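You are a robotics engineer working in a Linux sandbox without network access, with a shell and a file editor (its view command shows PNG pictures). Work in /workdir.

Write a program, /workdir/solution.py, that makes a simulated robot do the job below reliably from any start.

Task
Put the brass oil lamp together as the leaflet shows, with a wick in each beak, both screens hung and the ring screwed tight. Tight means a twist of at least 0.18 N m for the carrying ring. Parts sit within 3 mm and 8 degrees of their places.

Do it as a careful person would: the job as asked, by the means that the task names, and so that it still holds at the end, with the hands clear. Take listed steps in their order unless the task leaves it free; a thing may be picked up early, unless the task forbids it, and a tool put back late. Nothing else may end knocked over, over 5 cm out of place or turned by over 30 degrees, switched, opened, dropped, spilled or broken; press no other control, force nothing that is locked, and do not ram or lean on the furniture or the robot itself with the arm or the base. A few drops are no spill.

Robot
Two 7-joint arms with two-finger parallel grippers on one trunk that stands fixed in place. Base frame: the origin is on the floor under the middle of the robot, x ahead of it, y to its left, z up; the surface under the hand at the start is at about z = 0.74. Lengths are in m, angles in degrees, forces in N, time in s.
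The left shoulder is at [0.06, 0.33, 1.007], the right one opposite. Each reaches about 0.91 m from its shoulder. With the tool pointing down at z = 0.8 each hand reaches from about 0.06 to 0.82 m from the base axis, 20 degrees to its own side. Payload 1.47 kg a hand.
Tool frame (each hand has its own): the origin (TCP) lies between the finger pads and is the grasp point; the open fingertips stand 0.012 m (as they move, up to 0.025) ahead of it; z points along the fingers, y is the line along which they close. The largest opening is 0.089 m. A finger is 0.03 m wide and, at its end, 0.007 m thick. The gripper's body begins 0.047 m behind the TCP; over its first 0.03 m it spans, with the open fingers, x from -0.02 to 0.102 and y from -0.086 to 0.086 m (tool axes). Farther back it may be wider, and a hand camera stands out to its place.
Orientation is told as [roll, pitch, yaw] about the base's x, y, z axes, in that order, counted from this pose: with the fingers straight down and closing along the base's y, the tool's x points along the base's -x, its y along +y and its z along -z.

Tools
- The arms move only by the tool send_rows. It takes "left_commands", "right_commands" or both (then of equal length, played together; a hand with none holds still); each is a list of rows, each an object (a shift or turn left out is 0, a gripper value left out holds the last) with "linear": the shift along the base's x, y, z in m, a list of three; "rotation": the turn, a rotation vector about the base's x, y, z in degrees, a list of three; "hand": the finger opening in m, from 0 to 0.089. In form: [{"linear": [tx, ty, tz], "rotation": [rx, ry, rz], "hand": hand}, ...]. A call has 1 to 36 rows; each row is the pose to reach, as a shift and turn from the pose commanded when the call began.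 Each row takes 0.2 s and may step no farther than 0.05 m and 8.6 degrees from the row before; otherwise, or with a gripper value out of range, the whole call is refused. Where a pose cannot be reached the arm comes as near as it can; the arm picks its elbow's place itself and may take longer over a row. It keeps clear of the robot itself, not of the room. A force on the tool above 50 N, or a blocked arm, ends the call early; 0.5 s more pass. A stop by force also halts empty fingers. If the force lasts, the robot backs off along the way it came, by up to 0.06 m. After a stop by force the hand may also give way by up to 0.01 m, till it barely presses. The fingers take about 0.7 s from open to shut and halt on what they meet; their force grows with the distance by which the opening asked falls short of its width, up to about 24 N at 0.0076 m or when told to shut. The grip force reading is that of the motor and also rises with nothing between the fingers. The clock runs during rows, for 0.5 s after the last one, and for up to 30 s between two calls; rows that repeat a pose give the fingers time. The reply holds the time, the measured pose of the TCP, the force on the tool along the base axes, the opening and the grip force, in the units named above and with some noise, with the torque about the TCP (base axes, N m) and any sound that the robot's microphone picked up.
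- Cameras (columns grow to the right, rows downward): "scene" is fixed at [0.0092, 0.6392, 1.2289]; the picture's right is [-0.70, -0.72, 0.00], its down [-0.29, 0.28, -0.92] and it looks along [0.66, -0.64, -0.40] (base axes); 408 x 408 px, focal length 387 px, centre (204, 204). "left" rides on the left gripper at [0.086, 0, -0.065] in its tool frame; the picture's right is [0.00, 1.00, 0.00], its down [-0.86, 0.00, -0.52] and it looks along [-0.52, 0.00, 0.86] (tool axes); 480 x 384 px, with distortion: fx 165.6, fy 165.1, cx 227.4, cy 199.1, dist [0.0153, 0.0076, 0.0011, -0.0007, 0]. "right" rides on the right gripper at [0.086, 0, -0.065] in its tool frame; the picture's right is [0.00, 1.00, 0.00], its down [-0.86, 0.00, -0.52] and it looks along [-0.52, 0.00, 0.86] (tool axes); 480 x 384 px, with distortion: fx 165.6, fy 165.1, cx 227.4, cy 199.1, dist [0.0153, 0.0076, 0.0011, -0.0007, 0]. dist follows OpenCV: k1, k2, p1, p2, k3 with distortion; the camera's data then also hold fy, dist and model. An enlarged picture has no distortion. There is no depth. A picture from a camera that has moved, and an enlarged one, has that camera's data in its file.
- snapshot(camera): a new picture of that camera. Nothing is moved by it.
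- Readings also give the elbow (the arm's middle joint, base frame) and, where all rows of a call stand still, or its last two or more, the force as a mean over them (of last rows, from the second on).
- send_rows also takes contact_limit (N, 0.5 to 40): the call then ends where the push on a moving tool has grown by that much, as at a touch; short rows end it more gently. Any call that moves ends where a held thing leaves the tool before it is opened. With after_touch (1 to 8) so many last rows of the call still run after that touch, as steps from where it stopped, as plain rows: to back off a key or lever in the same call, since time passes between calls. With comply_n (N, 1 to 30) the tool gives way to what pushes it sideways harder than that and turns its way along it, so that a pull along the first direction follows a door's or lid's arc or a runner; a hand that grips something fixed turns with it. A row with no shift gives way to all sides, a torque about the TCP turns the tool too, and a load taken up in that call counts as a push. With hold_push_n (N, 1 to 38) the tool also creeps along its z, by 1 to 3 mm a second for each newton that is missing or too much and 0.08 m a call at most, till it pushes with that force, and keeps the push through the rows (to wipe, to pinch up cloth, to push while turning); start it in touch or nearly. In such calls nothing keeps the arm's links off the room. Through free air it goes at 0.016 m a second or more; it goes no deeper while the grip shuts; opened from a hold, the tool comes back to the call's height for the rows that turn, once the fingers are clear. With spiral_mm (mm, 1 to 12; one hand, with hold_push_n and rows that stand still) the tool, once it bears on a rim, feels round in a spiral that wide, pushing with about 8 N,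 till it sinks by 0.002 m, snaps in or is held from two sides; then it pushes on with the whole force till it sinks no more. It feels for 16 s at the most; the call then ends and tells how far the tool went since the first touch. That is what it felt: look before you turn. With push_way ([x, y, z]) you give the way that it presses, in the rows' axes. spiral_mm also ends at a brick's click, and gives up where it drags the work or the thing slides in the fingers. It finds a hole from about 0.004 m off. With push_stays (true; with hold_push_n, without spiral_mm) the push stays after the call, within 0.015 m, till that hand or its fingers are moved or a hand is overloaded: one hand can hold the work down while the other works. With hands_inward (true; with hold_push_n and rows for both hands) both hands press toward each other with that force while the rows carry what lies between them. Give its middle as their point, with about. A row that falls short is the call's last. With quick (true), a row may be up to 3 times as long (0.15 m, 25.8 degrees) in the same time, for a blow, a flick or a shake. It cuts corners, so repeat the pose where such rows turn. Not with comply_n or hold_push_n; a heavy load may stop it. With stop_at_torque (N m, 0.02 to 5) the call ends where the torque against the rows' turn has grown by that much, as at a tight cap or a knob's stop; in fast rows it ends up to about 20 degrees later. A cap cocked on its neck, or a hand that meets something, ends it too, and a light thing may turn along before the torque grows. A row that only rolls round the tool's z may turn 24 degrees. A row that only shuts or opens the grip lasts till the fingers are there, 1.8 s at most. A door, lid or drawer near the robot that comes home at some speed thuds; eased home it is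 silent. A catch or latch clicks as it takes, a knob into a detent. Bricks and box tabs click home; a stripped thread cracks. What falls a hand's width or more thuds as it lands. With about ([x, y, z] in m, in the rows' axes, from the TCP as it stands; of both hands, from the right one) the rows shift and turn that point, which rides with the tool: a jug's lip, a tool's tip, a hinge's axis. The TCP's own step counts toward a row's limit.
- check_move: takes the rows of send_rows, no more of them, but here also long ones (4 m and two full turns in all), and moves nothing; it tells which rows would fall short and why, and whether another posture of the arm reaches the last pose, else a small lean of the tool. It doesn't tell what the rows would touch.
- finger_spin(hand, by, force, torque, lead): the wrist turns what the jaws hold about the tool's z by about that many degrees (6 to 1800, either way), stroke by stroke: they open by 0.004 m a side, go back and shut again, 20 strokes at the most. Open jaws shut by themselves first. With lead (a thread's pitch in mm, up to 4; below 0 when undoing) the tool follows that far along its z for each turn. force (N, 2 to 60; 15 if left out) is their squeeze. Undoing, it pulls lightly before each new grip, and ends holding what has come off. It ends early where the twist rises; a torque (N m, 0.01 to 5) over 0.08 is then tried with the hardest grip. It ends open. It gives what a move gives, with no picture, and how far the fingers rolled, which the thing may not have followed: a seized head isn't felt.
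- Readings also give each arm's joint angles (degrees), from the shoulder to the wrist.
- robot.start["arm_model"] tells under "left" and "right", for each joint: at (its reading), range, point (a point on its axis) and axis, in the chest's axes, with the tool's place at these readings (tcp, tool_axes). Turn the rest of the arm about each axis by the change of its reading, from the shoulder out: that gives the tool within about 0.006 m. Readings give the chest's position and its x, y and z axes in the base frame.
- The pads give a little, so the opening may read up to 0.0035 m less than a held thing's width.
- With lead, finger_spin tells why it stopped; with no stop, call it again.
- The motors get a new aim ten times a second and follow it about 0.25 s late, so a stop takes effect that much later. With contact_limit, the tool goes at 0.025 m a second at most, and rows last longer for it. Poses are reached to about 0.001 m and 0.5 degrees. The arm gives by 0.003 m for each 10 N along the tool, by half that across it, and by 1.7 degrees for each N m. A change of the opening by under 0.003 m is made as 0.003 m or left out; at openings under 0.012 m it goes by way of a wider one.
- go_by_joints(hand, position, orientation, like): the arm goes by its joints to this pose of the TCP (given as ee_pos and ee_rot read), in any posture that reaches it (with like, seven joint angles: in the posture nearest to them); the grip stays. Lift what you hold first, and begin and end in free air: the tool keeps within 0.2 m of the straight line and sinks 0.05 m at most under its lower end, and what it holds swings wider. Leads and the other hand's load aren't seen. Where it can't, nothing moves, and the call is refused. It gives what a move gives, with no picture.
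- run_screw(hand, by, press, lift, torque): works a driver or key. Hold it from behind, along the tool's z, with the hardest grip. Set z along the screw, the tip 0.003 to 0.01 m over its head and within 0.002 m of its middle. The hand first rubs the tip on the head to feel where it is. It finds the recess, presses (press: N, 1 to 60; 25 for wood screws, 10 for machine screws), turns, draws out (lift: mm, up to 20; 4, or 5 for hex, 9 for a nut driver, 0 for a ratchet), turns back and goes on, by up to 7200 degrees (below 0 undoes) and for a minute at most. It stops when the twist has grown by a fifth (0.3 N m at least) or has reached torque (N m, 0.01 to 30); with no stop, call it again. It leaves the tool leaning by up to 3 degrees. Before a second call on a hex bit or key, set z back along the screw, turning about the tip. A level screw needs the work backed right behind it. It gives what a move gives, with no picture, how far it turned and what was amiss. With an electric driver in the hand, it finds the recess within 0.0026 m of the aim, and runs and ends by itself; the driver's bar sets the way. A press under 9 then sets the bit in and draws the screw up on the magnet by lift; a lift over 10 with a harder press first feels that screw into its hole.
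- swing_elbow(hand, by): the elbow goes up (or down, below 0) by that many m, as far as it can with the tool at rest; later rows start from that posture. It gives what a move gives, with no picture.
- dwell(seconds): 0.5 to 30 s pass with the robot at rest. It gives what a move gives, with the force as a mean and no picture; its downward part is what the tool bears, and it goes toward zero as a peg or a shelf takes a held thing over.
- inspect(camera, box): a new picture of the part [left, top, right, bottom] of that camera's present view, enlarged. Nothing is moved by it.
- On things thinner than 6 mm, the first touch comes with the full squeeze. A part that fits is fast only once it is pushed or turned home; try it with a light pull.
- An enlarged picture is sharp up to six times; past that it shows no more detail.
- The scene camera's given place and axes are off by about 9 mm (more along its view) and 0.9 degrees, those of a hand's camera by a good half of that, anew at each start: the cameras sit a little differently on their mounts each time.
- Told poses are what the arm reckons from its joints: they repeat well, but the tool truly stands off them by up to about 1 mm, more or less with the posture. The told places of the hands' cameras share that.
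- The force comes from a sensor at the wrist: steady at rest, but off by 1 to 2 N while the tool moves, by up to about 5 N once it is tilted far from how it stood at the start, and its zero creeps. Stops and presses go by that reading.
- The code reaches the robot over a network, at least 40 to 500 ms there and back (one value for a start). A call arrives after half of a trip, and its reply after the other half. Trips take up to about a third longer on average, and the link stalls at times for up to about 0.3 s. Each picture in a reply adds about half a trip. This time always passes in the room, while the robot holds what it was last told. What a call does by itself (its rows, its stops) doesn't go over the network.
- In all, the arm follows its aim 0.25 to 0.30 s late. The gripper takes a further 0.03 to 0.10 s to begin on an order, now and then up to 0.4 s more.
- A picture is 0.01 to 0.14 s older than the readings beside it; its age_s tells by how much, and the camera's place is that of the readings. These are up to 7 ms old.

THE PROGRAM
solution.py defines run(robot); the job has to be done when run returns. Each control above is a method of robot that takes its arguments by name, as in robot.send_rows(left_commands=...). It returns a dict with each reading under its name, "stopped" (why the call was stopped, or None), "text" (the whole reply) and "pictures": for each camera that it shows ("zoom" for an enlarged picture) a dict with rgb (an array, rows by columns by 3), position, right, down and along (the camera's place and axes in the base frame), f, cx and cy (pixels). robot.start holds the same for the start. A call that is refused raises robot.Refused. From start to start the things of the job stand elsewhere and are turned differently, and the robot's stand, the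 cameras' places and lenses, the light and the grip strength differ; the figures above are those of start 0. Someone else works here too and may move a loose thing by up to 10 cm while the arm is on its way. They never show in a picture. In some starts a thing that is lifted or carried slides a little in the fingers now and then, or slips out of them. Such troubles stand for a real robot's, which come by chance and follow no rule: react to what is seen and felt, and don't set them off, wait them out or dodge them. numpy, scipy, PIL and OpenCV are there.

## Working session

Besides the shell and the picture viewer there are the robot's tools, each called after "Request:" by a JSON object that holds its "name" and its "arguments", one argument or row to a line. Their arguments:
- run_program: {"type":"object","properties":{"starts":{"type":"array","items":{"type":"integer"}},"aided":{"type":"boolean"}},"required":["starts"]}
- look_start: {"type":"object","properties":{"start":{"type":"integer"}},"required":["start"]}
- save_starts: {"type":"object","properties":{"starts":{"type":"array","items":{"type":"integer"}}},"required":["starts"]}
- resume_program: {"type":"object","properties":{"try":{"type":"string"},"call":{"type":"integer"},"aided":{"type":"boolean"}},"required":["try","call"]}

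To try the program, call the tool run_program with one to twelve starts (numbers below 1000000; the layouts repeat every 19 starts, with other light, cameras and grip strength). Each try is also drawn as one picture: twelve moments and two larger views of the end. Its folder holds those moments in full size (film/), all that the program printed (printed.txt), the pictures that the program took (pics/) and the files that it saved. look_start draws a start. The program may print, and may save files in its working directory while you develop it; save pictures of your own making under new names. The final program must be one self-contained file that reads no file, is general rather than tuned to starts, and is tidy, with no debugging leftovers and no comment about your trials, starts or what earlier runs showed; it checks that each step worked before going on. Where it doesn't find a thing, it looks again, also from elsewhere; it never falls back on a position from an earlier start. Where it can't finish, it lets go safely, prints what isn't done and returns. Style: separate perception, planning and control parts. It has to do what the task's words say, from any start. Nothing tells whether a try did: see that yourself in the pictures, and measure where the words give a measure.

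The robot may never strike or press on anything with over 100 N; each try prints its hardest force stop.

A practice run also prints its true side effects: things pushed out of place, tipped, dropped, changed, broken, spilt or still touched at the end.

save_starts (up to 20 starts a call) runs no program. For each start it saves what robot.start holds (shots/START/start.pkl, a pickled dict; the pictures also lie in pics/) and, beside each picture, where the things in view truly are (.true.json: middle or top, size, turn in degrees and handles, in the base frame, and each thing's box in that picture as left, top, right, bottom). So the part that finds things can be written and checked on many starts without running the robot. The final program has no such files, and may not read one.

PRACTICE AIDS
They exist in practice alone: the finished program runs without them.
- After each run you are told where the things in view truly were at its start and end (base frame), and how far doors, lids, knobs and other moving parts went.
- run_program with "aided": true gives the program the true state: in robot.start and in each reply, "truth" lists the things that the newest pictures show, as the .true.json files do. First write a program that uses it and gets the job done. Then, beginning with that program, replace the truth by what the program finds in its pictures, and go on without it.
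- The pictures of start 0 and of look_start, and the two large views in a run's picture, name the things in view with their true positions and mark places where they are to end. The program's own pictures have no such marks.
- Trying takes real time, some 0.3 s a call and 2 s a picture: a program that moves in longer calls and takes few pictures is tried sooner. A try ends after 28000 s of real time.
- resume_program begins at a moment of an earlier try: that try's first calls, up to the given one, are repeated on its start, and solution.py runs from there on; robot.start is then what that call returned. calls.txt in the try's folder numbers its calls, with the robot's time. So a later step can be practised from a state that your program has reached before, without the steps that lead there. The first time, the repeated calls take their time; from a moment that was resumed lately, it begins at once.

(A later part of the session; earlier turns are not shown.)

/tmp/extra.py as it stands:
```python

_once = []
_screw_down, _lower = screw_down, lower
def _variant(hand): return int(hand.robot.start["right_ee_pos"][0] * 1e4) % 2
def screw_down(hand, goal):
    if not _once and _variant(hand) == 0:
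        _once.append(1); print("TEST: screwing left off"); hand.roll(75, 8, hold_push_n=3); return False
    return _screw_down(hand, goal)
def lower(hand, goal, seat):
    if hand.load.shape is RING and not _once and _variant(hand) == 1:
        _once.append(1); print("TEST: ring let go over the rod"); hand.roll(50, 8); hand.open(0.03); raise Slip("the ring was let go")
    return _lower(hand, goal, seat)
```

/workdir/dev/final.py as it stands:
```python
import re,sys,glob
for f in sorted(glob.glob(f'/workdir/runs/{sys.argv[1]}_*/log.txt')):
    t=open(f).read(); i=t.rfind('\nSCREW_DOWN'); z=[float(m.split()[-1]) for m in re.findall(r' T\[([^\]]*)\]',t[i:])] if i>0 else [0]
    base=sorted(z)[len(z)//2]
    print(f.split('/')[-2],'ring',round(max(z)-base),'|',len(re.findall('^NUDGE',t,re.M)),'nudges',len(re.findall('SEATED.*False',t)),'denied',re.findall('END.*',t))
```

Request:
{"name": "run_program", "arguments": {
  "starts": [224,225,227,228,229,230,231,232,233,234,235,236]
}}

```text
start 224: the program ran to its end; ended at 753 s after 412 calls; force stops 0; side effects: none; picture: runs/042_start224/film.png
truly, at the start (base frame, m): lamp foot middle [0.347, -0.14, 0.844], turned -110.0 degrees; lamp baluster middle [0.32, 0.007, 0.759], turned 18.0 degrees; drip dish middle [0.633, 0.019, 0.75], turned 71.0 degrees; brass bead middle [0.467, -0.16, 0.75], turned -25.0 degrees; oil font middle [0.419, 0.176, 0.755], turned 1.0 degrees; wick holder middle [0.482, -0.043, 0.757], turned 112.0 degrees; wick holder middle [0.447, -0.37, 0.757], turned 155.0 degrees; wick holder middle [0.273, -0.265, 0.757], turned -16.0 degrees; wick holder middle [0.469, -0.217, 0.757], turned 18.0 degrees; domed cover middle [0.407, 0.013, 0.753], turned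 -7.0 degrees; screen arm middle [0.386, -0.358, 0.751], turned -85.0 degrees; lamp screen middle [0.513, -0.525, 0.746], turned 178.0 degrees; lamp screen middle [0.591, -0.117, 0.758], turned 6.0 degrees; carrying ring middle [0.589, -0.446, 0.748], turned -122.0 degrees; wick stand middle [0.322, -0.35, 0.753], turned -90.0 degrees; screen rest middle [0.537, -0.3, 0.772], turned -90.0 degrees
truly, at the end (base frame, m): lamp foot middle [0.347, -0.14, 0.844], turned -110.0 degrees; lamp baluster middle [0.347, -0.14, 0.799], turned -9.0 degrees; drip dish middle [0.348, -0.14, 0.828], turned 4.0 degrees; brass bead middle [0.348, -0.14, 0.848], turned -63.0 degrees; oil font middle [0.348, -0.139, 0.873], turned -59.0 degrees; wick holder middle [0.323, -0.097, 0.893], turned 105.0 degrees; wick holder middle [0.39, -0.114, 0.893], turned -166.0 degrees; wick holder middle [0.306, -0.166, 0.893], turned 136.0 degrees; wick holder middle [0.374, -0.183, 0.893], turned 15.0 degrees; domed cover middle [0.347, -0.14, 0.901], turned -26.0 degrees; screen arm middle [0.348, -0.14, 0.925], turned 121.0 degrees; lamp screen middle [0.388, -0.206, 0.916], turned -59.0 degrees; lamp screen middle [0.308, -0.072, 0.916], turned 121.0 degrees; carrying ring middle [0.347, -0.14, 0.965], turned -123.0 degrees; wick stand middle [0.322, -0.35, 0.753], turned -90.0 degrees; screen rest middle [0.537, -0.3, 0.772], turned -90.0 degrees
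The lamp is put together.

start 225: the program ran to its end; ended at 842 s after 437 calls; force stops 0; side effects: none; picture: runs/042_start225/film.png
truly, at the start (base frame, m): lamp foot middle [0.625, -0.173, 0.844], turned -7.0 degrees; lamp baluster middle [0.581, -0.041, 0.759], turned -155.0 degrees; drip dish middle [0.677, 0.111, 0.75], turned -8.0 degrees; brass bead middle [0.486, -0.067, 0.75], turned -43.0 degrees; oil font middle [0.512, 0.234, 0.755], turned -118.0 degrees; wick holder middle [0.468, -0.389, 0.757], turned -60.0 degrees; wick holder middle [0.461, -0.354, 0.757], turned 95.0 degrees; wick holder middle [0.656, -0.516, 0.757], turned 4.0 degrees; wick holder middle [0.402, -0.46, 0.757], turned 5.0 degrees; domed cover middle [0.802, 0.209, 0.753], turned 95.0 degrees; screen arm middle [0.765, -0.324, 0.751], turned -91.0 degrees; lamp screen middle [0.722, -0.272, 0.758], turned 175.0 degrees; lamp screen middle [0.711, -0.071, 0.758], turned -99.0 degrees; carrying ring middle [0.536, -0.5, 0.748], turned -177.0 degrees; wick stand middle [0.422, -0.35, 0.753], turned -90.0 degrees; screen rest middle [0.667, -0.329, 0.772], turned -96.0 degrees
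truly, at the end (base frame, m): lamp foot middle [0.417, -0.05, 0.844], turned -9.0 degrees; lamp baluster middle [0.417, -0.05, 0.799], turned 151.0 degrees; drip dish middle [0.417, -0.05, 0.828], turned 165.0 degrees; brass bead middle [0.417, -0.05, 0.848], turned -175.0 degrees; oil font middle [0.417, -0.049, 0.873], turned -143.0 degrees; wick holder middle [0.377, -0.079, 0.893], turned 66.0 degrees; wick holder middle [0.446, -0.089, 0.893], turned 53.0 degrees; wick holder middle [0.387, -0.01, 0.893], turned 127.0 degrees; wick holder middle [0.456, -0.019, 0.893], turned 146.0 degrees; domed cover middle [0.417, -0.05, 0.901], turned 112.0 degrees; screen arm middle [0.417, -0.05, 0.925], turned -54.0 degrees; lamp screen middle [0.371, 0.013, 0.916], turned 126.0 degrees; lamp screen middle [0.463, -0.112, 0.916], turned -54.0 degrees; carrying ring middle [0.417, -0.05, 0.965], turned -110.0 degrees; wick stand middle [0.422, -0.35, 0.753], turned -90.0 degrees
The lamp is put together.

start 227: the program ran to its end; ended at 933 s after 511 calls; force stops 0; side effects: none; picture: runs/042_start227/film.png
truly, at the start (base frame, m): lamp foot middle [0.609, -0.153, 0.844], turned -95.0 degrees; lamp baluster middle [0.496, -0.207, 0.759], turned -89.0 degrees; drip dish middle [0.514, 0.059, 0.75], turned -70.0 degrees; brass bead middle [0.481, -0.13, 0.75], turned -40.0 degrees; oil font middle [0.52, 0.304, 0.755], turned 51.0 degrees; wick holder middle [0.541, -0.522, 0.757], turned -167.0 degrees; wick holder middle [0.699, -0.392, 0.757], turned 23.0 degrees; wick holder middle [0.418, -0.193, 0.757], turned 53.0 degrees; wick holder middle [0.45, -0.227, 0.757], turned 166.0 degrees; domed cover middle [0.797, 0.075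, 0.753], turned 162.0 degrees; screen arm middle [0.515, -0.338, 0.751], turned 81.0 degrees; lamp screen middle [0.605, -0.587, 0.746], turned -4.0 degrees; lamp screen middle [0.58, -0.313, 0.747], turned 138.0 degrees; carrying ring middle [0.477, -0.592, 0.748], turned -31.0 degrees; wick stand middle [0.422, -0.4, 0.753], turned -90.0 degrees; screen rest middle [0.629, -0.324, 0.772], turned -88.0 degrees
truly, at the end (base frame, m): lamp foot middle [0.486, 0.001, 0.844], turned -105.0 degrees; lamp baluster middle [0.486, 0.0, 0.799], turned -136.0 degrees; drip dish middle [0.486, 0.001, 0.828], turned 105.0 degrees; brass bead middle [0.486, 0.001, 0.848], turned -8.0 degrees; oil font middle [0.486, 0.001, 0.873], turned 38.0 degrees; wick holder middle [0.526, 0.032, 0.893], turned -104.0 degrees; wick holder middle [0.448, -0.03, 0.893], turned 63.0 degrees; wick holder middle [0.456, 0.04, 0.893], turned 71.0 degrees; wick holder middle [0.518, -0.038, 0.893], turned -174.0 degrees; domed cover middle [0.487, 0.001, 0.901], turned 112.0 degrees; screen arm middle [0.486, 0.001, 0.925], turned -53.0 degrees; lamp screen middle [0.534, -0.062, 0.916], turned -53.0 degrees; lamp screen middle [0.439, 0.062, 0.916], turned 127.0 degrees; carrying ring middle [0.486, 0.001, 0.965], turned 83.0 degrees; wick stand middle [0.422, -0.4, 0.753], turned -90.0 degrees
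Trying again: the drip dish slipped out of the fingers.
The lamp is put together.

start 228: the program ran to its end; ended at 873 s after 474 calls; force stops 0; side effects: none; picture: runs/042_start228/film.png
truly, at the start (base frame, m): lamp foot middle [0.744, -0.048, 0.844], turned -88.0 degrees; lamp baluster middle [0.87, 0.082, 0.759], turned 124.0 degrees; drip dish middle [0.667, 0.102, 0.75], turned -98.0 degrees; brass bead middle [0.64, -0.112, 0.75], turned 13.0 degrees; oil font middle [0.484, 0.035, 0.755], turned 56.0 degrees; wick holder middle [0.618, -0.514, 0.757], turned -165.0 degrees; wick holder middle [0.728, -0.139, 0.757], turned -88.0 degrees; wick holder middle [0.444, -0.466, 0.747], turned 17.0 degrees; wick holder middle [0.761, -0.381, 0.757], turned -130.0 degrees; domed cover middle [0.618, 0.414, 0.753], turned -74.0 degrees; screen arm middle [0.661, -0.472, 0.751], turned 175.0 degrees; lamp screen middle [0.555, -0.11, 0.746], turned 170.0 degrees; lamp screen middle [0.541, -0.205, 0.746], turned 154.0 degrees; carrying ring middle [0.601, -0.318, 0.748], turned 21.0 degrees; wick stand middle [0.46, -0.34, 0.753], turned -99.0 degrees; screen rest middle [0.687, -0.3, 0.772], turned -90.0 degrees
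truly, at the end (base frame, m): lamp foot middle [0.477, 0.014, 0.844], turned -93.0 degrees; lamp baluster middle [0.477, 0.014, 0.799], turned -132.0 degrees; drip dish middle [0.477, 0.014, 0.828], turned -30.0 degrees; brass bead middle [0.477, 0.013, 0.848], turned -162.0 degrees; oil font middle [0.477, 0.014, 0.873], turned 127.0 degrees; wick holder middle [0.437, -0.016, 0.893], turned -115.0 degrees; wick holder middle [0.446, 0.054, 0.893], turned 15.0 degrees; wick holder middle [0.507, -0.025, 0.893], turned 157.0 degrees; wick holder middle [0.516, 0.044, 0.893], turned -93.0 degrees; domed cover middle [0.477, 0.014, 0.901], turned -113.0 degrees; screen arm middle [0.477, 0.013, 0.925], turned -53.0 degrees; lamp screen middle [0.43, 0.076, 0.916], turned 127.0 degrees; lamp screen middle [0.524, -0.049, 0.916], turned -53.0 degrees; carrying ring middle [0.477, 0.014, 0.965], turned -103.0 degrees; wick stand middle [0.46, -0.34, 0.753], turned -99.0 degrees
Trying again: the right hand did not get where it was sent.
The lamp is put together.

start 229: the program ran to its end; ended at 979 s after 487 calls; force stops 0; side effects: none; picture: runs/042_start229/film.png
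truly, at the start (base frame, m): lamp foot middle [0.65, -0.189, 0.844], turned -1.0 degrees; lamp baluster middle [0.516, 0.337, 0.759], turned 121.0 degrees; drip dish middle [0.621, 0.05, 0.75], turned -101.0 degrees; brass bead middle [0.446, 0.053, 0.75], turned 145.0 degrees; oil font middle [0.398, 0.169, 0.755], turned 93.0 degrees; wick holder middle [0.494, -0.036, 0.757], turned -113.0 degrees; wick holder middle [0.394, -0.286, 0.747], turned -128.0 degrees; wick holder middle [0.536, -0.586, 0.757], turned -89.0 degrees; wick holder middle [0.364, -0.258, 0.757], turned 177.0 degrees; domed cover middle [0.684, 0.181, 0.753], turned 94.0 degrees; screen arm middle [0.465, -0.184, 0.751], turned 98.0 degrees; lamp screen middle [0.676, -0.059, 0.746], turned 133.0 degrees; lamp screen middle [0.443, -0.27, 0.746], turned 113.0 degrees; carrying ring middle [0.593, -0.539, 0.748], turned -72.0 degrees; wick stand middle [0.372, -0.4, 0.753], turned -90.0 degrees; screen rest middle [0.557, -0.384, 0.772], turned -105.0 degrees
truly, at the end (base frame, m): lamp foot middle [0.374, -0.106, 0.844], turned 7.0 degrees; lamp baluster middle [0.374, -0.105, 0.799], turned 126.0 degrees; drip dish middle [0.374, -0.105, 0.828], turned 8.0 degrees; brass bead middle [0.374, -0.106, 0.848], turned 131.0 degrees; oil font middle [0.374, -0.106, 0.873], turned 31.0 degrees; wick holder middle [0.399, -0.149, 0.893], turned -129.0 degrees; wick holder middle [0.416, -0.081, 0.893], turned -76.0 degrees; wick holder middle [0.331, -0.132, 0.893], turned -18.0 degrees; wick holder middle [0.348, -0.063, 0.893], turned 175.0 degrees; domed cover middle [0.374, -0.105, 0.901], turned 55.0 degrees; screen arm middle [0.374, -0.106, 0.925], turned 120.0 degrees; lamp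 screen middle [0.335, -0.038, 0.916], turned 120.0 degrees; lamp screen middle [0.414, -0.173, 0.916], turned -60.0 degrees; carrying ring middle [0.374, -0.106, 0.965], turned -111.0 degrees; wick stand middle [0.372, -0.4, 0.753], turned -90.0 degrees; screen rest middle [0.557, -0.384, 0.772], turned -105.0 degrees
Trying again: the screen is not held in a way to seat it.
The lamp is put together.

start 230: the program ran to its end; ended at 950 s after 475 calls; force stops 0; side effects: none; picture: runs/042_start230/film.png
truly, at the start (base frame, m): lamp foot middle [0.719, -0.074, 0.844], turned 151.0 degrees; lamp baluster middle [0.415, 0.134, 0.759], turned -92.0 degrees; drip dish middle [0.528, 0.037, 0.75], turned -13.0 degrees; brass bead middle [0.473, 0.254, 0.75], turned 94.0 degrees; oil font middle [0.568, 0.389, 0.755], turned -175.0 degrees; wick holder middle [0.621, -0.468, 0.757], turned 162.0 degrees; wick holder middle [0.589, -0.146, 0.757], turned -14.0 degrees; wick holder middle [0.472, -0.162, 0.757], turned 150.0 degrees; wick holder middle [0.367, -0.19, 0.757], turned -112.0 degrees; domed cover middle [0.744, 0.127, 0.753], turned -52.0 degrees; screen arm middle [0.544, -0.396, 0.751], turned 85.0 degrees; lamp screen middle [0.699, -0.38, 0.746], turned 168.0 degrees; lamp screen middle [0.392, -0.067, 0.746], turned -109.0 degrees; carrying ring middle [0.554, -0.248, 0.748], turned -169.0 degrees; wick stand middle [0.422, -0.3, 0.753], turned -90.0 degrees; screen rest middle [0.637, -0.25, 0.772], turned -90.0 degrees
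truly, at the end (base frame, m): lamp foot middle [0.501, 0.01, 0.844], turned 145.0 degrees; lamp baluster middle [0.5, 0.01, 0.799], turned -32.0 degrees; drip dish middle [0.5, 0.01, 0.828], turned 90.0 degrees; brass bead middle [0.501, 0.01, 0.848], turned -111.0 degrees; oil font middle [0.5, 0.01, 0.873], turned 125.0 degrees; wick holder middle [0.541, 0.038, 0.893], turned -159.0 degrees; wick holder middle [0.46, -0.019, 0.893], turned 4.0 degrees; wick holder middle [0.528, -0.032, 0.893], turned 155.0 degrees; wick holder middle [0.472, 0.05, 0.893], turned -91.0 degrees; domed cover middle [0.5, 0.01, 0.901], turned -79.0 degrees; screen arm middle [0.5, 0.01, 0.925], turned -54.0 degrees; lamp screen middle [0.454, 0.073, 0.916], turned 126.0 degrees; lamp screen middle [0.547, -0.053, 0.916], turned -54.0 degrees; carrying ring middle [0.501, 0.01, 0.965], turned 89.0 degrees; wick stand middle [0.422, -0.3, 0.753], turned -90.0 degrees
Trying again: the cover slipped out of the fingers.
The lamp is put together.

start 231: the program ran to its end; ended at 1032 s after 469 calls; force stops 0; side effects: none; picture: runs/042_start231/film.png
truly, at the start (base frame, m): lamp foot middle [0.676, -0.155, 0.844], turned -150.0 degrees; lamp baluster middle [0.368, 0.152, 0.759], turned -70.0 degrees; drip dish middle [0.537, 0.085, 0.75], turned -7.0 degrees; brass bead middle [0.436, 0.178, 0.75], turned -104.0 degrees; oil font middle [0.543, 0.296, 0.755], turned 56.0 degrees; wick holder middle [0.422, -0.558, 0.757], turned 164.0 degrees; wick holder middle [0.564, -0.569, 0.757], turned 17.0 degrees; wick holder middle [0.439, -0.248, 0.757], turned -2.0 degrees; wick holder middle [0.499, -0.495, 0.757], turned 59.0 degrees; domed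 cover middle [0.811, 0.121, 0.753], turned 39.0 degrees; screen arm middle [0.439, -0.191, 0.751], turned -4.0 degrees; lamp screen middle [0.494, -0.237, 0.746], turned -50.0 degrees; lamp screen middle [0.73, -0.381, 0.758], turned 85.0 degrees; carrying ring middle [0.573, -0.497, 0.748], turned -137.0 degrees; wick stand middle [0.422, -0.4, 0.753], turned -90.0 degrees; screen rest middle [0.637, -0.35, 0.772], turned -90.0 degrees
truly, at the end (base frame, m): lamp foot middle [0.426, -0.03, 0.844], turned -157.0 degrees; lamp baluster middle [0.427, -0.03, 0.799], turned -140.0 degrees; drip dish middle [0.426, -0.03, 0.828], turned -30.0 degrees; brass bead middle [0.426, -0.03, 0.848], turned -100.0 degrees; oil font middle [0.426, -0.03, 0.873], turned 38.0 degrees; wick holder middle [0.457, -0.069, 0.893], turned 156.0 degrees; wick holder middle [0.465, 0.001, 0.893], turned 82.0 degrees; wick holder middle [0.387, -0.06, 0.893], turned 22.0 degrees; wick holder middle [0.396, 0.009, 0.893], turned -170.0 degrees; domed cover middle [0.426, -0.031, 0.901], turned 27.0 degrees; screen arm middle [0.426, -0.03, 0.925], turned -53.0 degrees; lamp screen middle [0.379, 0.032, 0.916], turned 127.0 degrees; lamp screen middle [0.473, -0.093, 0.916], turned -53.0 degrees; carrying ring middle [0.426, -0.03, 0.965], turned -104.0 degrees; wick stand middle [0.422, -0.4, 0.753], turned -90.0 degrees
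Trying again: the fingers did not get hold of the carrying ring.
The lamp is put together.

start 232: the program ran to its end; ended at 969 s after 473 calls; force stops 0; side effects: none; picture: runs/042_start232/film.png
truly, at the start (base frame, m): lamp foot middle [0.598, -0.041, 0.844], turned -8.0 degrees; lamp baluster middle [0.628, 0.317, 0.759], turned -166.0 degrees; drip dish middle [0.53, 0.141, 0.75], turned -109.0 degrees; brass bead middle [0.703, 0.319, 0.75], turned 139.0 degrees; oil font middle [0.477, 0.369, 0.755], turned 53.0 degrees; wick holder middle [0.535, -0.207, 0.747], turned 101.0 degrees; wick holder middle [0.427, 0.017, 0.757], turned -37.0 degrees; wick holder middle [0.562, -0.255, 0.757], turned 162.0 degrees; wick holder middle [0.57, -0.314, 0.757], turned 168.0 degrees; domed cover middle [0.762, 0.155, 0.753], turned -156.0 degrees; screen arm middle [0.501, -0.499, 0.751], turned -107.0 degrees; lamp screen middle [0.653, -0.179, 0.76], turned 97.0 degrees; lamp screen middle [0.512, -0.173, 0.746], turned 93.0 degrees; carrying ring middle [0.588, -0.39, 0.748], turned -163.0 degrees; wick stand middle [0.422, -0.3, 0.753], turned -90.0 degrees; screen rest middle [0.637, -0.251, 0.772], turned -97.0 degrees
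truly, at the end (base frame, m): lamp foot middle [0.421, 0.0, 0.844], turned -4.0 degrees; lamp baluster middle [0.421, -0.001, 0.799], turned -116.0 degrees; drip dish middle [0.421, 0.0, 0.828], turned 95.0 degrees; brass bead middle [0.421, 0.0, 0.848], turned -130.0 degrees; oil font middle [0.421, 0.0, 0.873], turned 42.0 degrees; wick holder middle [0.454, -0.038, 0.893], turned 133.0 degrees; wick holder middle [0.458, 0.033, 0.893], turned -48.0 degrees; wick holder middle [0.384, -0.033, 0.893], turned -164.0 degrees; wick holder middle [0.388, 0.037, 0.893], turned -79.0 degrees; domed cover middle [0.421, 0.0, 0.901], turned 175.0 degrees; screen arm middle [0.421, 0.0, 0.925], turned -49.0 degrees; lamp screen middle [0.37, 0.058, 0.916], turned 131.0 degrees; lamp screen middle [0.473, -0.059, 0.916], turned -49.0 degrees; carrying ring middle [0.421, 0.0, 0.965], turned -98.0 degrees; wick stand middle [0.422, -0.3, 0.753], turned -90.0 degrees
The lamp is put together.

start 233: the program ran to its end; ended at 741 s after 406 calls; force stops 0; side effects: none; picture: runs/042_start233/film.png
truly, at the start (base frame, m): lamp foot middle [0.502, 0.061, 0.844], turned -177.0 degrees; lamp baluster middle [0.389, 0.017, 0.759], turned 150.0 degrees; drip dish middle [0.347, 0.248, 0.75], turned 25.0 degrees; brass bead middle [0.227, 0.198, 0.75], turned 157.0 degrees; oil font middle [0.339, 0.436, 0.755], turned -112.0 degrees; wick holder middle [0.41, -0.169, 0.757], turned -102.0 degrees; wick holder middle [0.21, 0.111, 0.757], turned 107.0 degrees; wick holder middle [0.339, -0.063, 0.757], turned 28.0 degrees; wick holder middle [0.212, -0.258, 0.757], turned 77.0 degrees; domed cover middle [0.626, 0.225, 0.753], turned 94.0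 degrees; screen arm middle [0.371, -0.224, 0.751], turned -90.0 degrees; lamp screen middle [0.461, -0.295, 0.746], turned 93.0 degrees; lamp screen middle [0.42, -0.392, 0.746], turned -67.0 degrees; carrying ring middle [0.35, -0.348, 0.748], turned -179.0 degrees; screen rest middle [0.487, -0.15, 0.772], turned -90.0 degrees; wick stand middle [0.272, -0.2, 0.753], turned -90.0 degrees
truly, at the end (base frame, m): lamp foot middle [0.491, 0.009, 0.844], turned 176.0 degrees; lamp baluster middle [0.491, 0.008, 0.799], turned -156.0 degrees; drip dish middle [0.491, 0.009, 0.828], turned 46.0 degrees; brass bead middle [0.491, 0.009, 0.848], turned 137.0 degrees; oil font middle [0.491, 0.01, 0.873], turned -141.0 degrees; wick holder middle [0.523, -0.029, 0.893], turned -91.0 degrees; wick holder middle [0.53, 0.041, 0.893], turned 69.0 degrees; wick holder middle [0.46, 0.049, 0.893], turned 53.0 degrees; wick holder middle [0.453, -0.021, 0.893], turned -19.0 degrees; domed cover middle [0.491, 0.009, 0.901], turned 62.0 degrees; screen arm middle [0.491, 0.009, 0.925], turned -51.0 degrees; lamp screen middle [0.442, 0.07, 0.916], turned 129.0 degrees; lamp screen middle [0.54, -0.051, 0.916], turned -51.0 degrees; carrying ring middle [0.491, 0.009, 0.965], turned -26.0 degrees; wick stand middle [0.272, -0.2, 0.753], turned -90.0 degrees
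The lamp is put together.

start 234: the program ran to its end; ended at 1200 s after 608 calls; force stops 0; side effects: none; picture: runs/042_start234/film.png
truly, at the start (base frame, m): lamp foot middle [0.566, -0.114, 0.844], turned 144.0 degrees; lamp baluster middle [0.597, 0.03, 0.759], turned 35.0 degrees; drip dish middle [0.756, -0.015, 0.75], turned -171.0 degrees; brass bead middle [0.435, 0.003, 0.75], turned 138.0 degrees; oil font middle [0.416, 0.215, 0.755], turned 113.0 degrees; wick holder middle [0.498, -0.587, 0.757], turned 179.0 degrees; wick holder middle [0.546, -0.493, 0.757], turned -54.0 degrees; wick holder middle [0.38, -0.561, 0.757], turned -38.0 degrees; wick holder middle [0.515, -0.241, 0.757], turned 145.0 degrees; domed cover middle [0.629, 0.152, 0.753], turned 59.0 degrees; screen arm middle [0.41, -0.13, 0.751], turned 64.0 degrees; lamp screen middle [0.417, -0.282, 0.748], turned -45.0 degrees; lamp screen middle [0.576, -0.252, 0.746], turned 86.0 degrees; carrying ring middle [0.393, -0.257, 0.748], turned -102.0 degrees; wick stand middle [0.372, -0.401, 0.753], turned -90.0 degrees; screen rest middle [0.587, -0.35, 0.772], turned -90.0 degrees
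truly, at the end (base frame, m): lamp foot middle [0.36, -0.081, 0.844], turned 147.0 degrees; lamp baluster middle [0.36, -0.08, 0.799], turned -30.0 degrees; drip dish middle [0.36, -0.081, 0.828], turned -37.0 degrees; brass bead middle [0.36, -0.081, 0.848], turned -45.0 degrees; oil font middle [0.36, -0.08, 0.873], turned 127.0 degrees; wick holder middle [0.399, -0.05, 0.893], turned -113.0 degrees; wick holder middle [0.33, -0.041, 0.893], turned 89.0 degrees; wick holder middle [0.39, -0.12, 0.893], turned -40.0 degrees; wick holder middle [0.32, -0.11, 0.893], turned 171.0 degrees; domed cover middle [0.359, -0.081, 0.901], turned 24.0 degrees; screen arm middle [0.36, -0.08, 0.925], turned 127.0 degrees; lamp screen middle [0.312, -0.018, 0.916], turned 127.0 degrees; lamp screen middle [0.407, -0.142, 0.916], turned -53.0 degrees; carrying ring middle [0.36, -0.081, 0.965], turned -118.0 degrees; wick stand middle [0.373, -0.401, 0.753], turned -90.0 degrees
Trying again: the bead slipped out of the fingers.
Trying again: the right arm has no free way.
Trying again: the right arm has no free way.
The lamp is put together.

start 235: the program ran to its end; ended at 831 s after 414 calls; force stops 0; side effects: none; picture: runs/042_start235/film.png
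truly, at the start (base frame, m): lamp foot middle [0.657, 0.02, 0.844], turned -83.0 degrees; lamp baluster middle [0.441, 0.202, 0.759], turned 80.0 degrees; drip dish middle [0.62, 0.214, 0.75], turned -86.0 degrees; brass bead middle [0.403, 0.044, 0.75], turned 55.0 degrees; oil font middle [0.467, 0.372, 0.755], turned -74.0 degrees; wick holder middle [0.371, -0.255, 0.757], turned 144.0 degrees; wick holder middle [0.66, -0.416, 0.757], turned -177.0 degrees; wick holder middle [0.544, -0.418, 0.757], turned 76.0 degrees; wick holder middle [0.357, -0.349, 0.757], turned 37.0 degrees; domed cover middle [0.768, 0.344, 0.753], turned 62.0 degrees; screen arm middle [0.605, -0.323, 0.751], turned -7.0 degrees; lamp screen middle [0.535, -0.156, 0.746], turned 40.0 degrees; lamp screen middle [0.383, -0.095, 0.746], turned 0.0 degrees; carrying ring middle [0.598, -0.4, 0.748], turned -15.0 degrees; wick stand middle [0.422, -0.25, 0.753], turned -90.0 degrees; screen rest middle [0.637, -0.2, 0.772], turned -90.0 degrees
truly, at the end (base frame, m): lamp foot middle [0.504, 0.01, 0.844], turned -69.0 degrees; lamp baluster middle [0.504, 0.01, 0.799], turned 15.0 degrees; drip dish middle [0.505, 0.01, 0.828], turned 52.0 degrees; brass bead middle [0.504, 0.011, 0.848], turned -105.0 degrees; oil font middle [0.505, 0.01, 0.873], turned -53.0 degrees; wick holder middle [0.535, -0.03, 0.893], turned 103.0 degrees; wick holder middle [0.544, 0.04, 0.893], turned -128.0 degrees; wick holder middle [0.465, -0.02, 0.893], turned 119.0 degrees; wick holder middle [0.475, 0.049, 0.893], turned 147.0 degrees; domed cover middle [0.504, 0.011, 0.901], turned 34.0 degrees; screen arm middle [0.505, 0.01, 0.925], turned -51.0 degrees; lamp screen middle [0.456, 0.071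, 0.916], turned 129.0 degrees; lamp screen middle [0.553, -0.051, 0.916], turned -51.0 degrees; carrying ring middle [0.504, 0.01, 0.965], turned -97.0 degrees; wick stand middle [0.422, -0.25, 0.753], turned -90.0 degrees
The lamp is put together.

start 236: the program ran to its end; ended at 870 s after 408 calls; force stops 0; side effects: none; picture: runs/042_start236/film.png
truly, at the start (base frame, m): lamp foot middle [0.637, -0.1, 0.844], turned -90.0 degrees; lamp baluster middle [0.763, -0.157, 0.759], turned -129.0 degrees; drip dish middle [0.777, 0.072, 0.75], turned 46.0 degrees; brass bead middle [0.449, -0.067, 0.75], turned -90.0 degrees; oil font middle [0.578, 0.306, 0.755], turned -2.0 degrees; wick holder middle [0.598, -0.271, 0.757], turned -88.0 degrees; wick holder middle [0.652, -0.524, 0.757], turned 151.0 degrees; wick holder middle [0.748, -0.216, 0.757], turned 140.0 degrees; wick holder middle [0.611, -0.407, 0.757], turned -42.0 degrees; domed cover middle [0.708, 0.214, 0.753], turned -132.0 degrees; screen arm middle [0.49, -0.165, 0.751], turned -143.0 degrees; lamp screen middle [0.746, -0.401, 0.746], turned 59.0 degrees; lamp screen middle [0.645, -0.199, 0.746], turned 0.0 degrees; carrying ring middle [0.592, -0.346, 0.748], turned 23.0 degrees; wick stand middle [0.472, -0.35, 0.753], turned -90.0 degrees; screen rest middle [0.687, -0.3, 0.772], turned -90.0 degrees
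truly, at the end (base frame, m): lamp foot middle [0.494, 0.053, 0.844], turned -94.0 degrees; lamp baluster middle [0.494, 0.053, 0.799], turned -71.0 degrees; drip dish middle [0.494, 0.053, 0.828], turned -40.0 degrees; brass bead middle [0.494, 0.053, 0.848], turned 48.0 degrees; oil font middle [0.494, 0.053, 0.873], turned 41.0 degrees; wick holder middle [0.532, 0.085, 0.893], turned -53.0 degrees; wick holder middle [0.457, 0.02, 0.893], turned -151.0 degrees; wick holder middle [0.462, 0.09, 0.893], turned -120.0 degrees; wick holder middle [0.527, 0.015, 0.893], turned -62.0 degrees; domed cover middle [0.494, 0.052, 0.901], turned -151.0 degrees; screen arm middle [0.494, 0.053, 0.925], turned 130.0 degrees; lamp screen middle [0.545, -0.006, 0.916], turned -50.0 degrees; lamp screen middle [0.444, 0.112, 0.916], turned 130.0 degrees; carrying ring middle [0.494, 0.053, 0.965], turned -93.0 degrees; wick stand middle [0.472, -0.35, 0.753], turned -90.0 degrees
The lamp is put together.
```

```bash
cd /workdir; ls; wc -l src/*; cat build.sh; python3 dev/final.py 042
```

```text
build.sh
dev
mont.py
pics
runs
shots
show.py
solution.py
src
start0
v
   108 src/a_geometry.py
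   126 src/b_shapes.py
   298 src/c_vision.py
   315 src/c_vision_find.py
   165 src/c_vision_track.py
   272 src/d_kinematics.py
   581 src/e_planning.py
   143 src/f_control.py
   599 src/g_job.py
  2607 total
#!/bin/bash
# build.sh [dev [extra.py]]
cd /workdir
if [ "$1" = dev ]; then cat $(ls src/*.py | LC_ALL=C sort) $2 dev/wrap.py > solution.py; else cat $(ls src/*.py | LC_ALL=C sort) > solution.py; fi
python3 -m py_compile solution.py && wc -l solution.py; rm -rf __pycache__
042_start224 ring 29 | 0 nudges 0 denied ['END cpu 103 calls 412']
042_start225 ring 36 | 0 nudges 0 denied ['END cpu 97 calls 437']
042_start227 ring 29 | 1 nudges 0 denied ['END cpu 131 calls 511']
042_start228 ring 33 | 0 nudges 0 denied ['END cpu 88 calls 474']
042_start229 ring 27 | 0 nudges 0 denied ['END cpu 140 calls 487']
042_start230 ring 29 | 0 nudges 0 denied ['END cpu 93 calls 475']
042_start231 ring 33 | 0 nudges 0 denied ['END cpu 113 calls 469']
042_start232 ring 27 | 0 nudges 0 denied ['END cpu 116 calls 473']
042_start233 ring 33 | 0 nudges 0 denied ['END cpu 100 calls 406']
042_start234 ring 34 | 0 nudges 0 denied ['END cpu 193 calls 608']
042_start235 ring 32 | 0 nudges 0 denied ['END cpu 90 calls 414']
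042_start236 ring 30 | 0 nudges 0 denied ['END cpu 73 calls 408']
```

```bash
cd /workdir; ls runs | tail -20; for d in runs/042*; do echo == $d; grep -n "MISHAP in [^m]\|STOCK m\|^REST\|^NUDGE\|SEATED.*False" $d/log.txt | cut -c1-200; done
```

```text
041_start216
041_start217
041_start218
041_start219
041_start220
041_start221
041_start222
041_start223
042_start224
042_start225
042_start227
042_start228
042_start229
042_start230
042_start231
042_start232
042_start233
042_start234
042_start235
042_start236
== runs/042_start224
34:STOCK missing []
== runs/042_start225
36:STOCK missing []
== runs/042_start227
35:STOCK missing []
52:MISHAP in put_down the drip dish slipped out of the fingers
91:REST#17 drip dish n4 [626.4 273.  750.1] t0 m0.69 []
93:STOCK missing [] dish[626.4 273.  750. ]t0
475:REST#76 screen n4 [ 580.  -313.7  747.5] t71 m0.93 []
478:NUDGE <right grip [] cost 1.5 at [ 578.6 -313.8  872.2] z[-0. -0. -1.]> 
522:REST#81 screen n4 [ 547.7 -306.   747.6] t75 m0.98 []
524:STOCK missing [] screen[ 547.7 -306.   748.2]t75
== runs/042_start228
37:STOCK missing []
286:MISHAP in pick the right hand did not get where it was sent
328:REST#47 wick holder n4 [ 760.  -381.5  757. ] t0 m0.73 []
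330:STOCK missing [] holder[ 760.  -381.5  757. ]t0
== runs/042_start229
37:STOCK missing []
461:REST#63 screen n4 [473.   91.4 746. ] t68 m0.80 []
500:REST#68 screen n4 [472.3  90.9 745.9] t67 m0.78 []
502:STOCK missing [] screen[472.3  90.9 746.8]t67
== runs/042_start230
36:STOCK missing []
390:REST#55 cover n4 [737.7 129.3 753. ] t0 m0.85 []
392:STOCK missing [] cover[737.7 129.3 753. ]t0
== runs/042_start231
37:STOCK missing []
291:REST#38 wick holder n4 [ 422.7 -558.5  757. ] t0 m0.69 []
467:MISHAP in pick the fingers did not get hold of the carrying ring
507:REST#69 carrying ring n4 [ 582.  -493.2  747.4] t100 m0.93 []
509:STOCK missing [] ring[ 582.  -493.2  747.7]t100
== runs/042_start232
34:STOCK missing []
309:REST#41 wick holder n4 [ 534.5 -208.3  746.7] t97 m0.98 []
341:REST#44 screen n4 [ 582.3 -112.4  746.5] t67 m0.94 []
== runs/042_start233
34:STOCK missing []
== runs/042_start234
36:STOCK missing []
199:REST#31 bead n4 [366.2  94.  750. ] t0 m0.90 []
201:STOCK missing [] bead[366.2  94.  750. ]t0
535:MISHAP in pass_over the right arm has no free way
555:REST#84 carrying ring n4 [491.9 237.5 747.4] t100 m0.94 []
596:REST#88 carrying ring n4 [491.8 237.5 747.3] t100 m0.94 []
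598:STOCK missing [] ring[491.8 237.5 747.6]t100
614:MISHAP in pass_over the right arm has no free way
634:REST#91 carrying ring n4 [490.7 237.8 747.4] t100 m0.94 []
675:REST#95 carrying ring n4 [490.9 237.7 747.4] t100 m0.93 []
677:STOCK missing [] ring[490.9 237.7 747.6]t100
== runs/042_start235
34:STOCK missing []
== runs/042_start236
36:STOCK missing []
```

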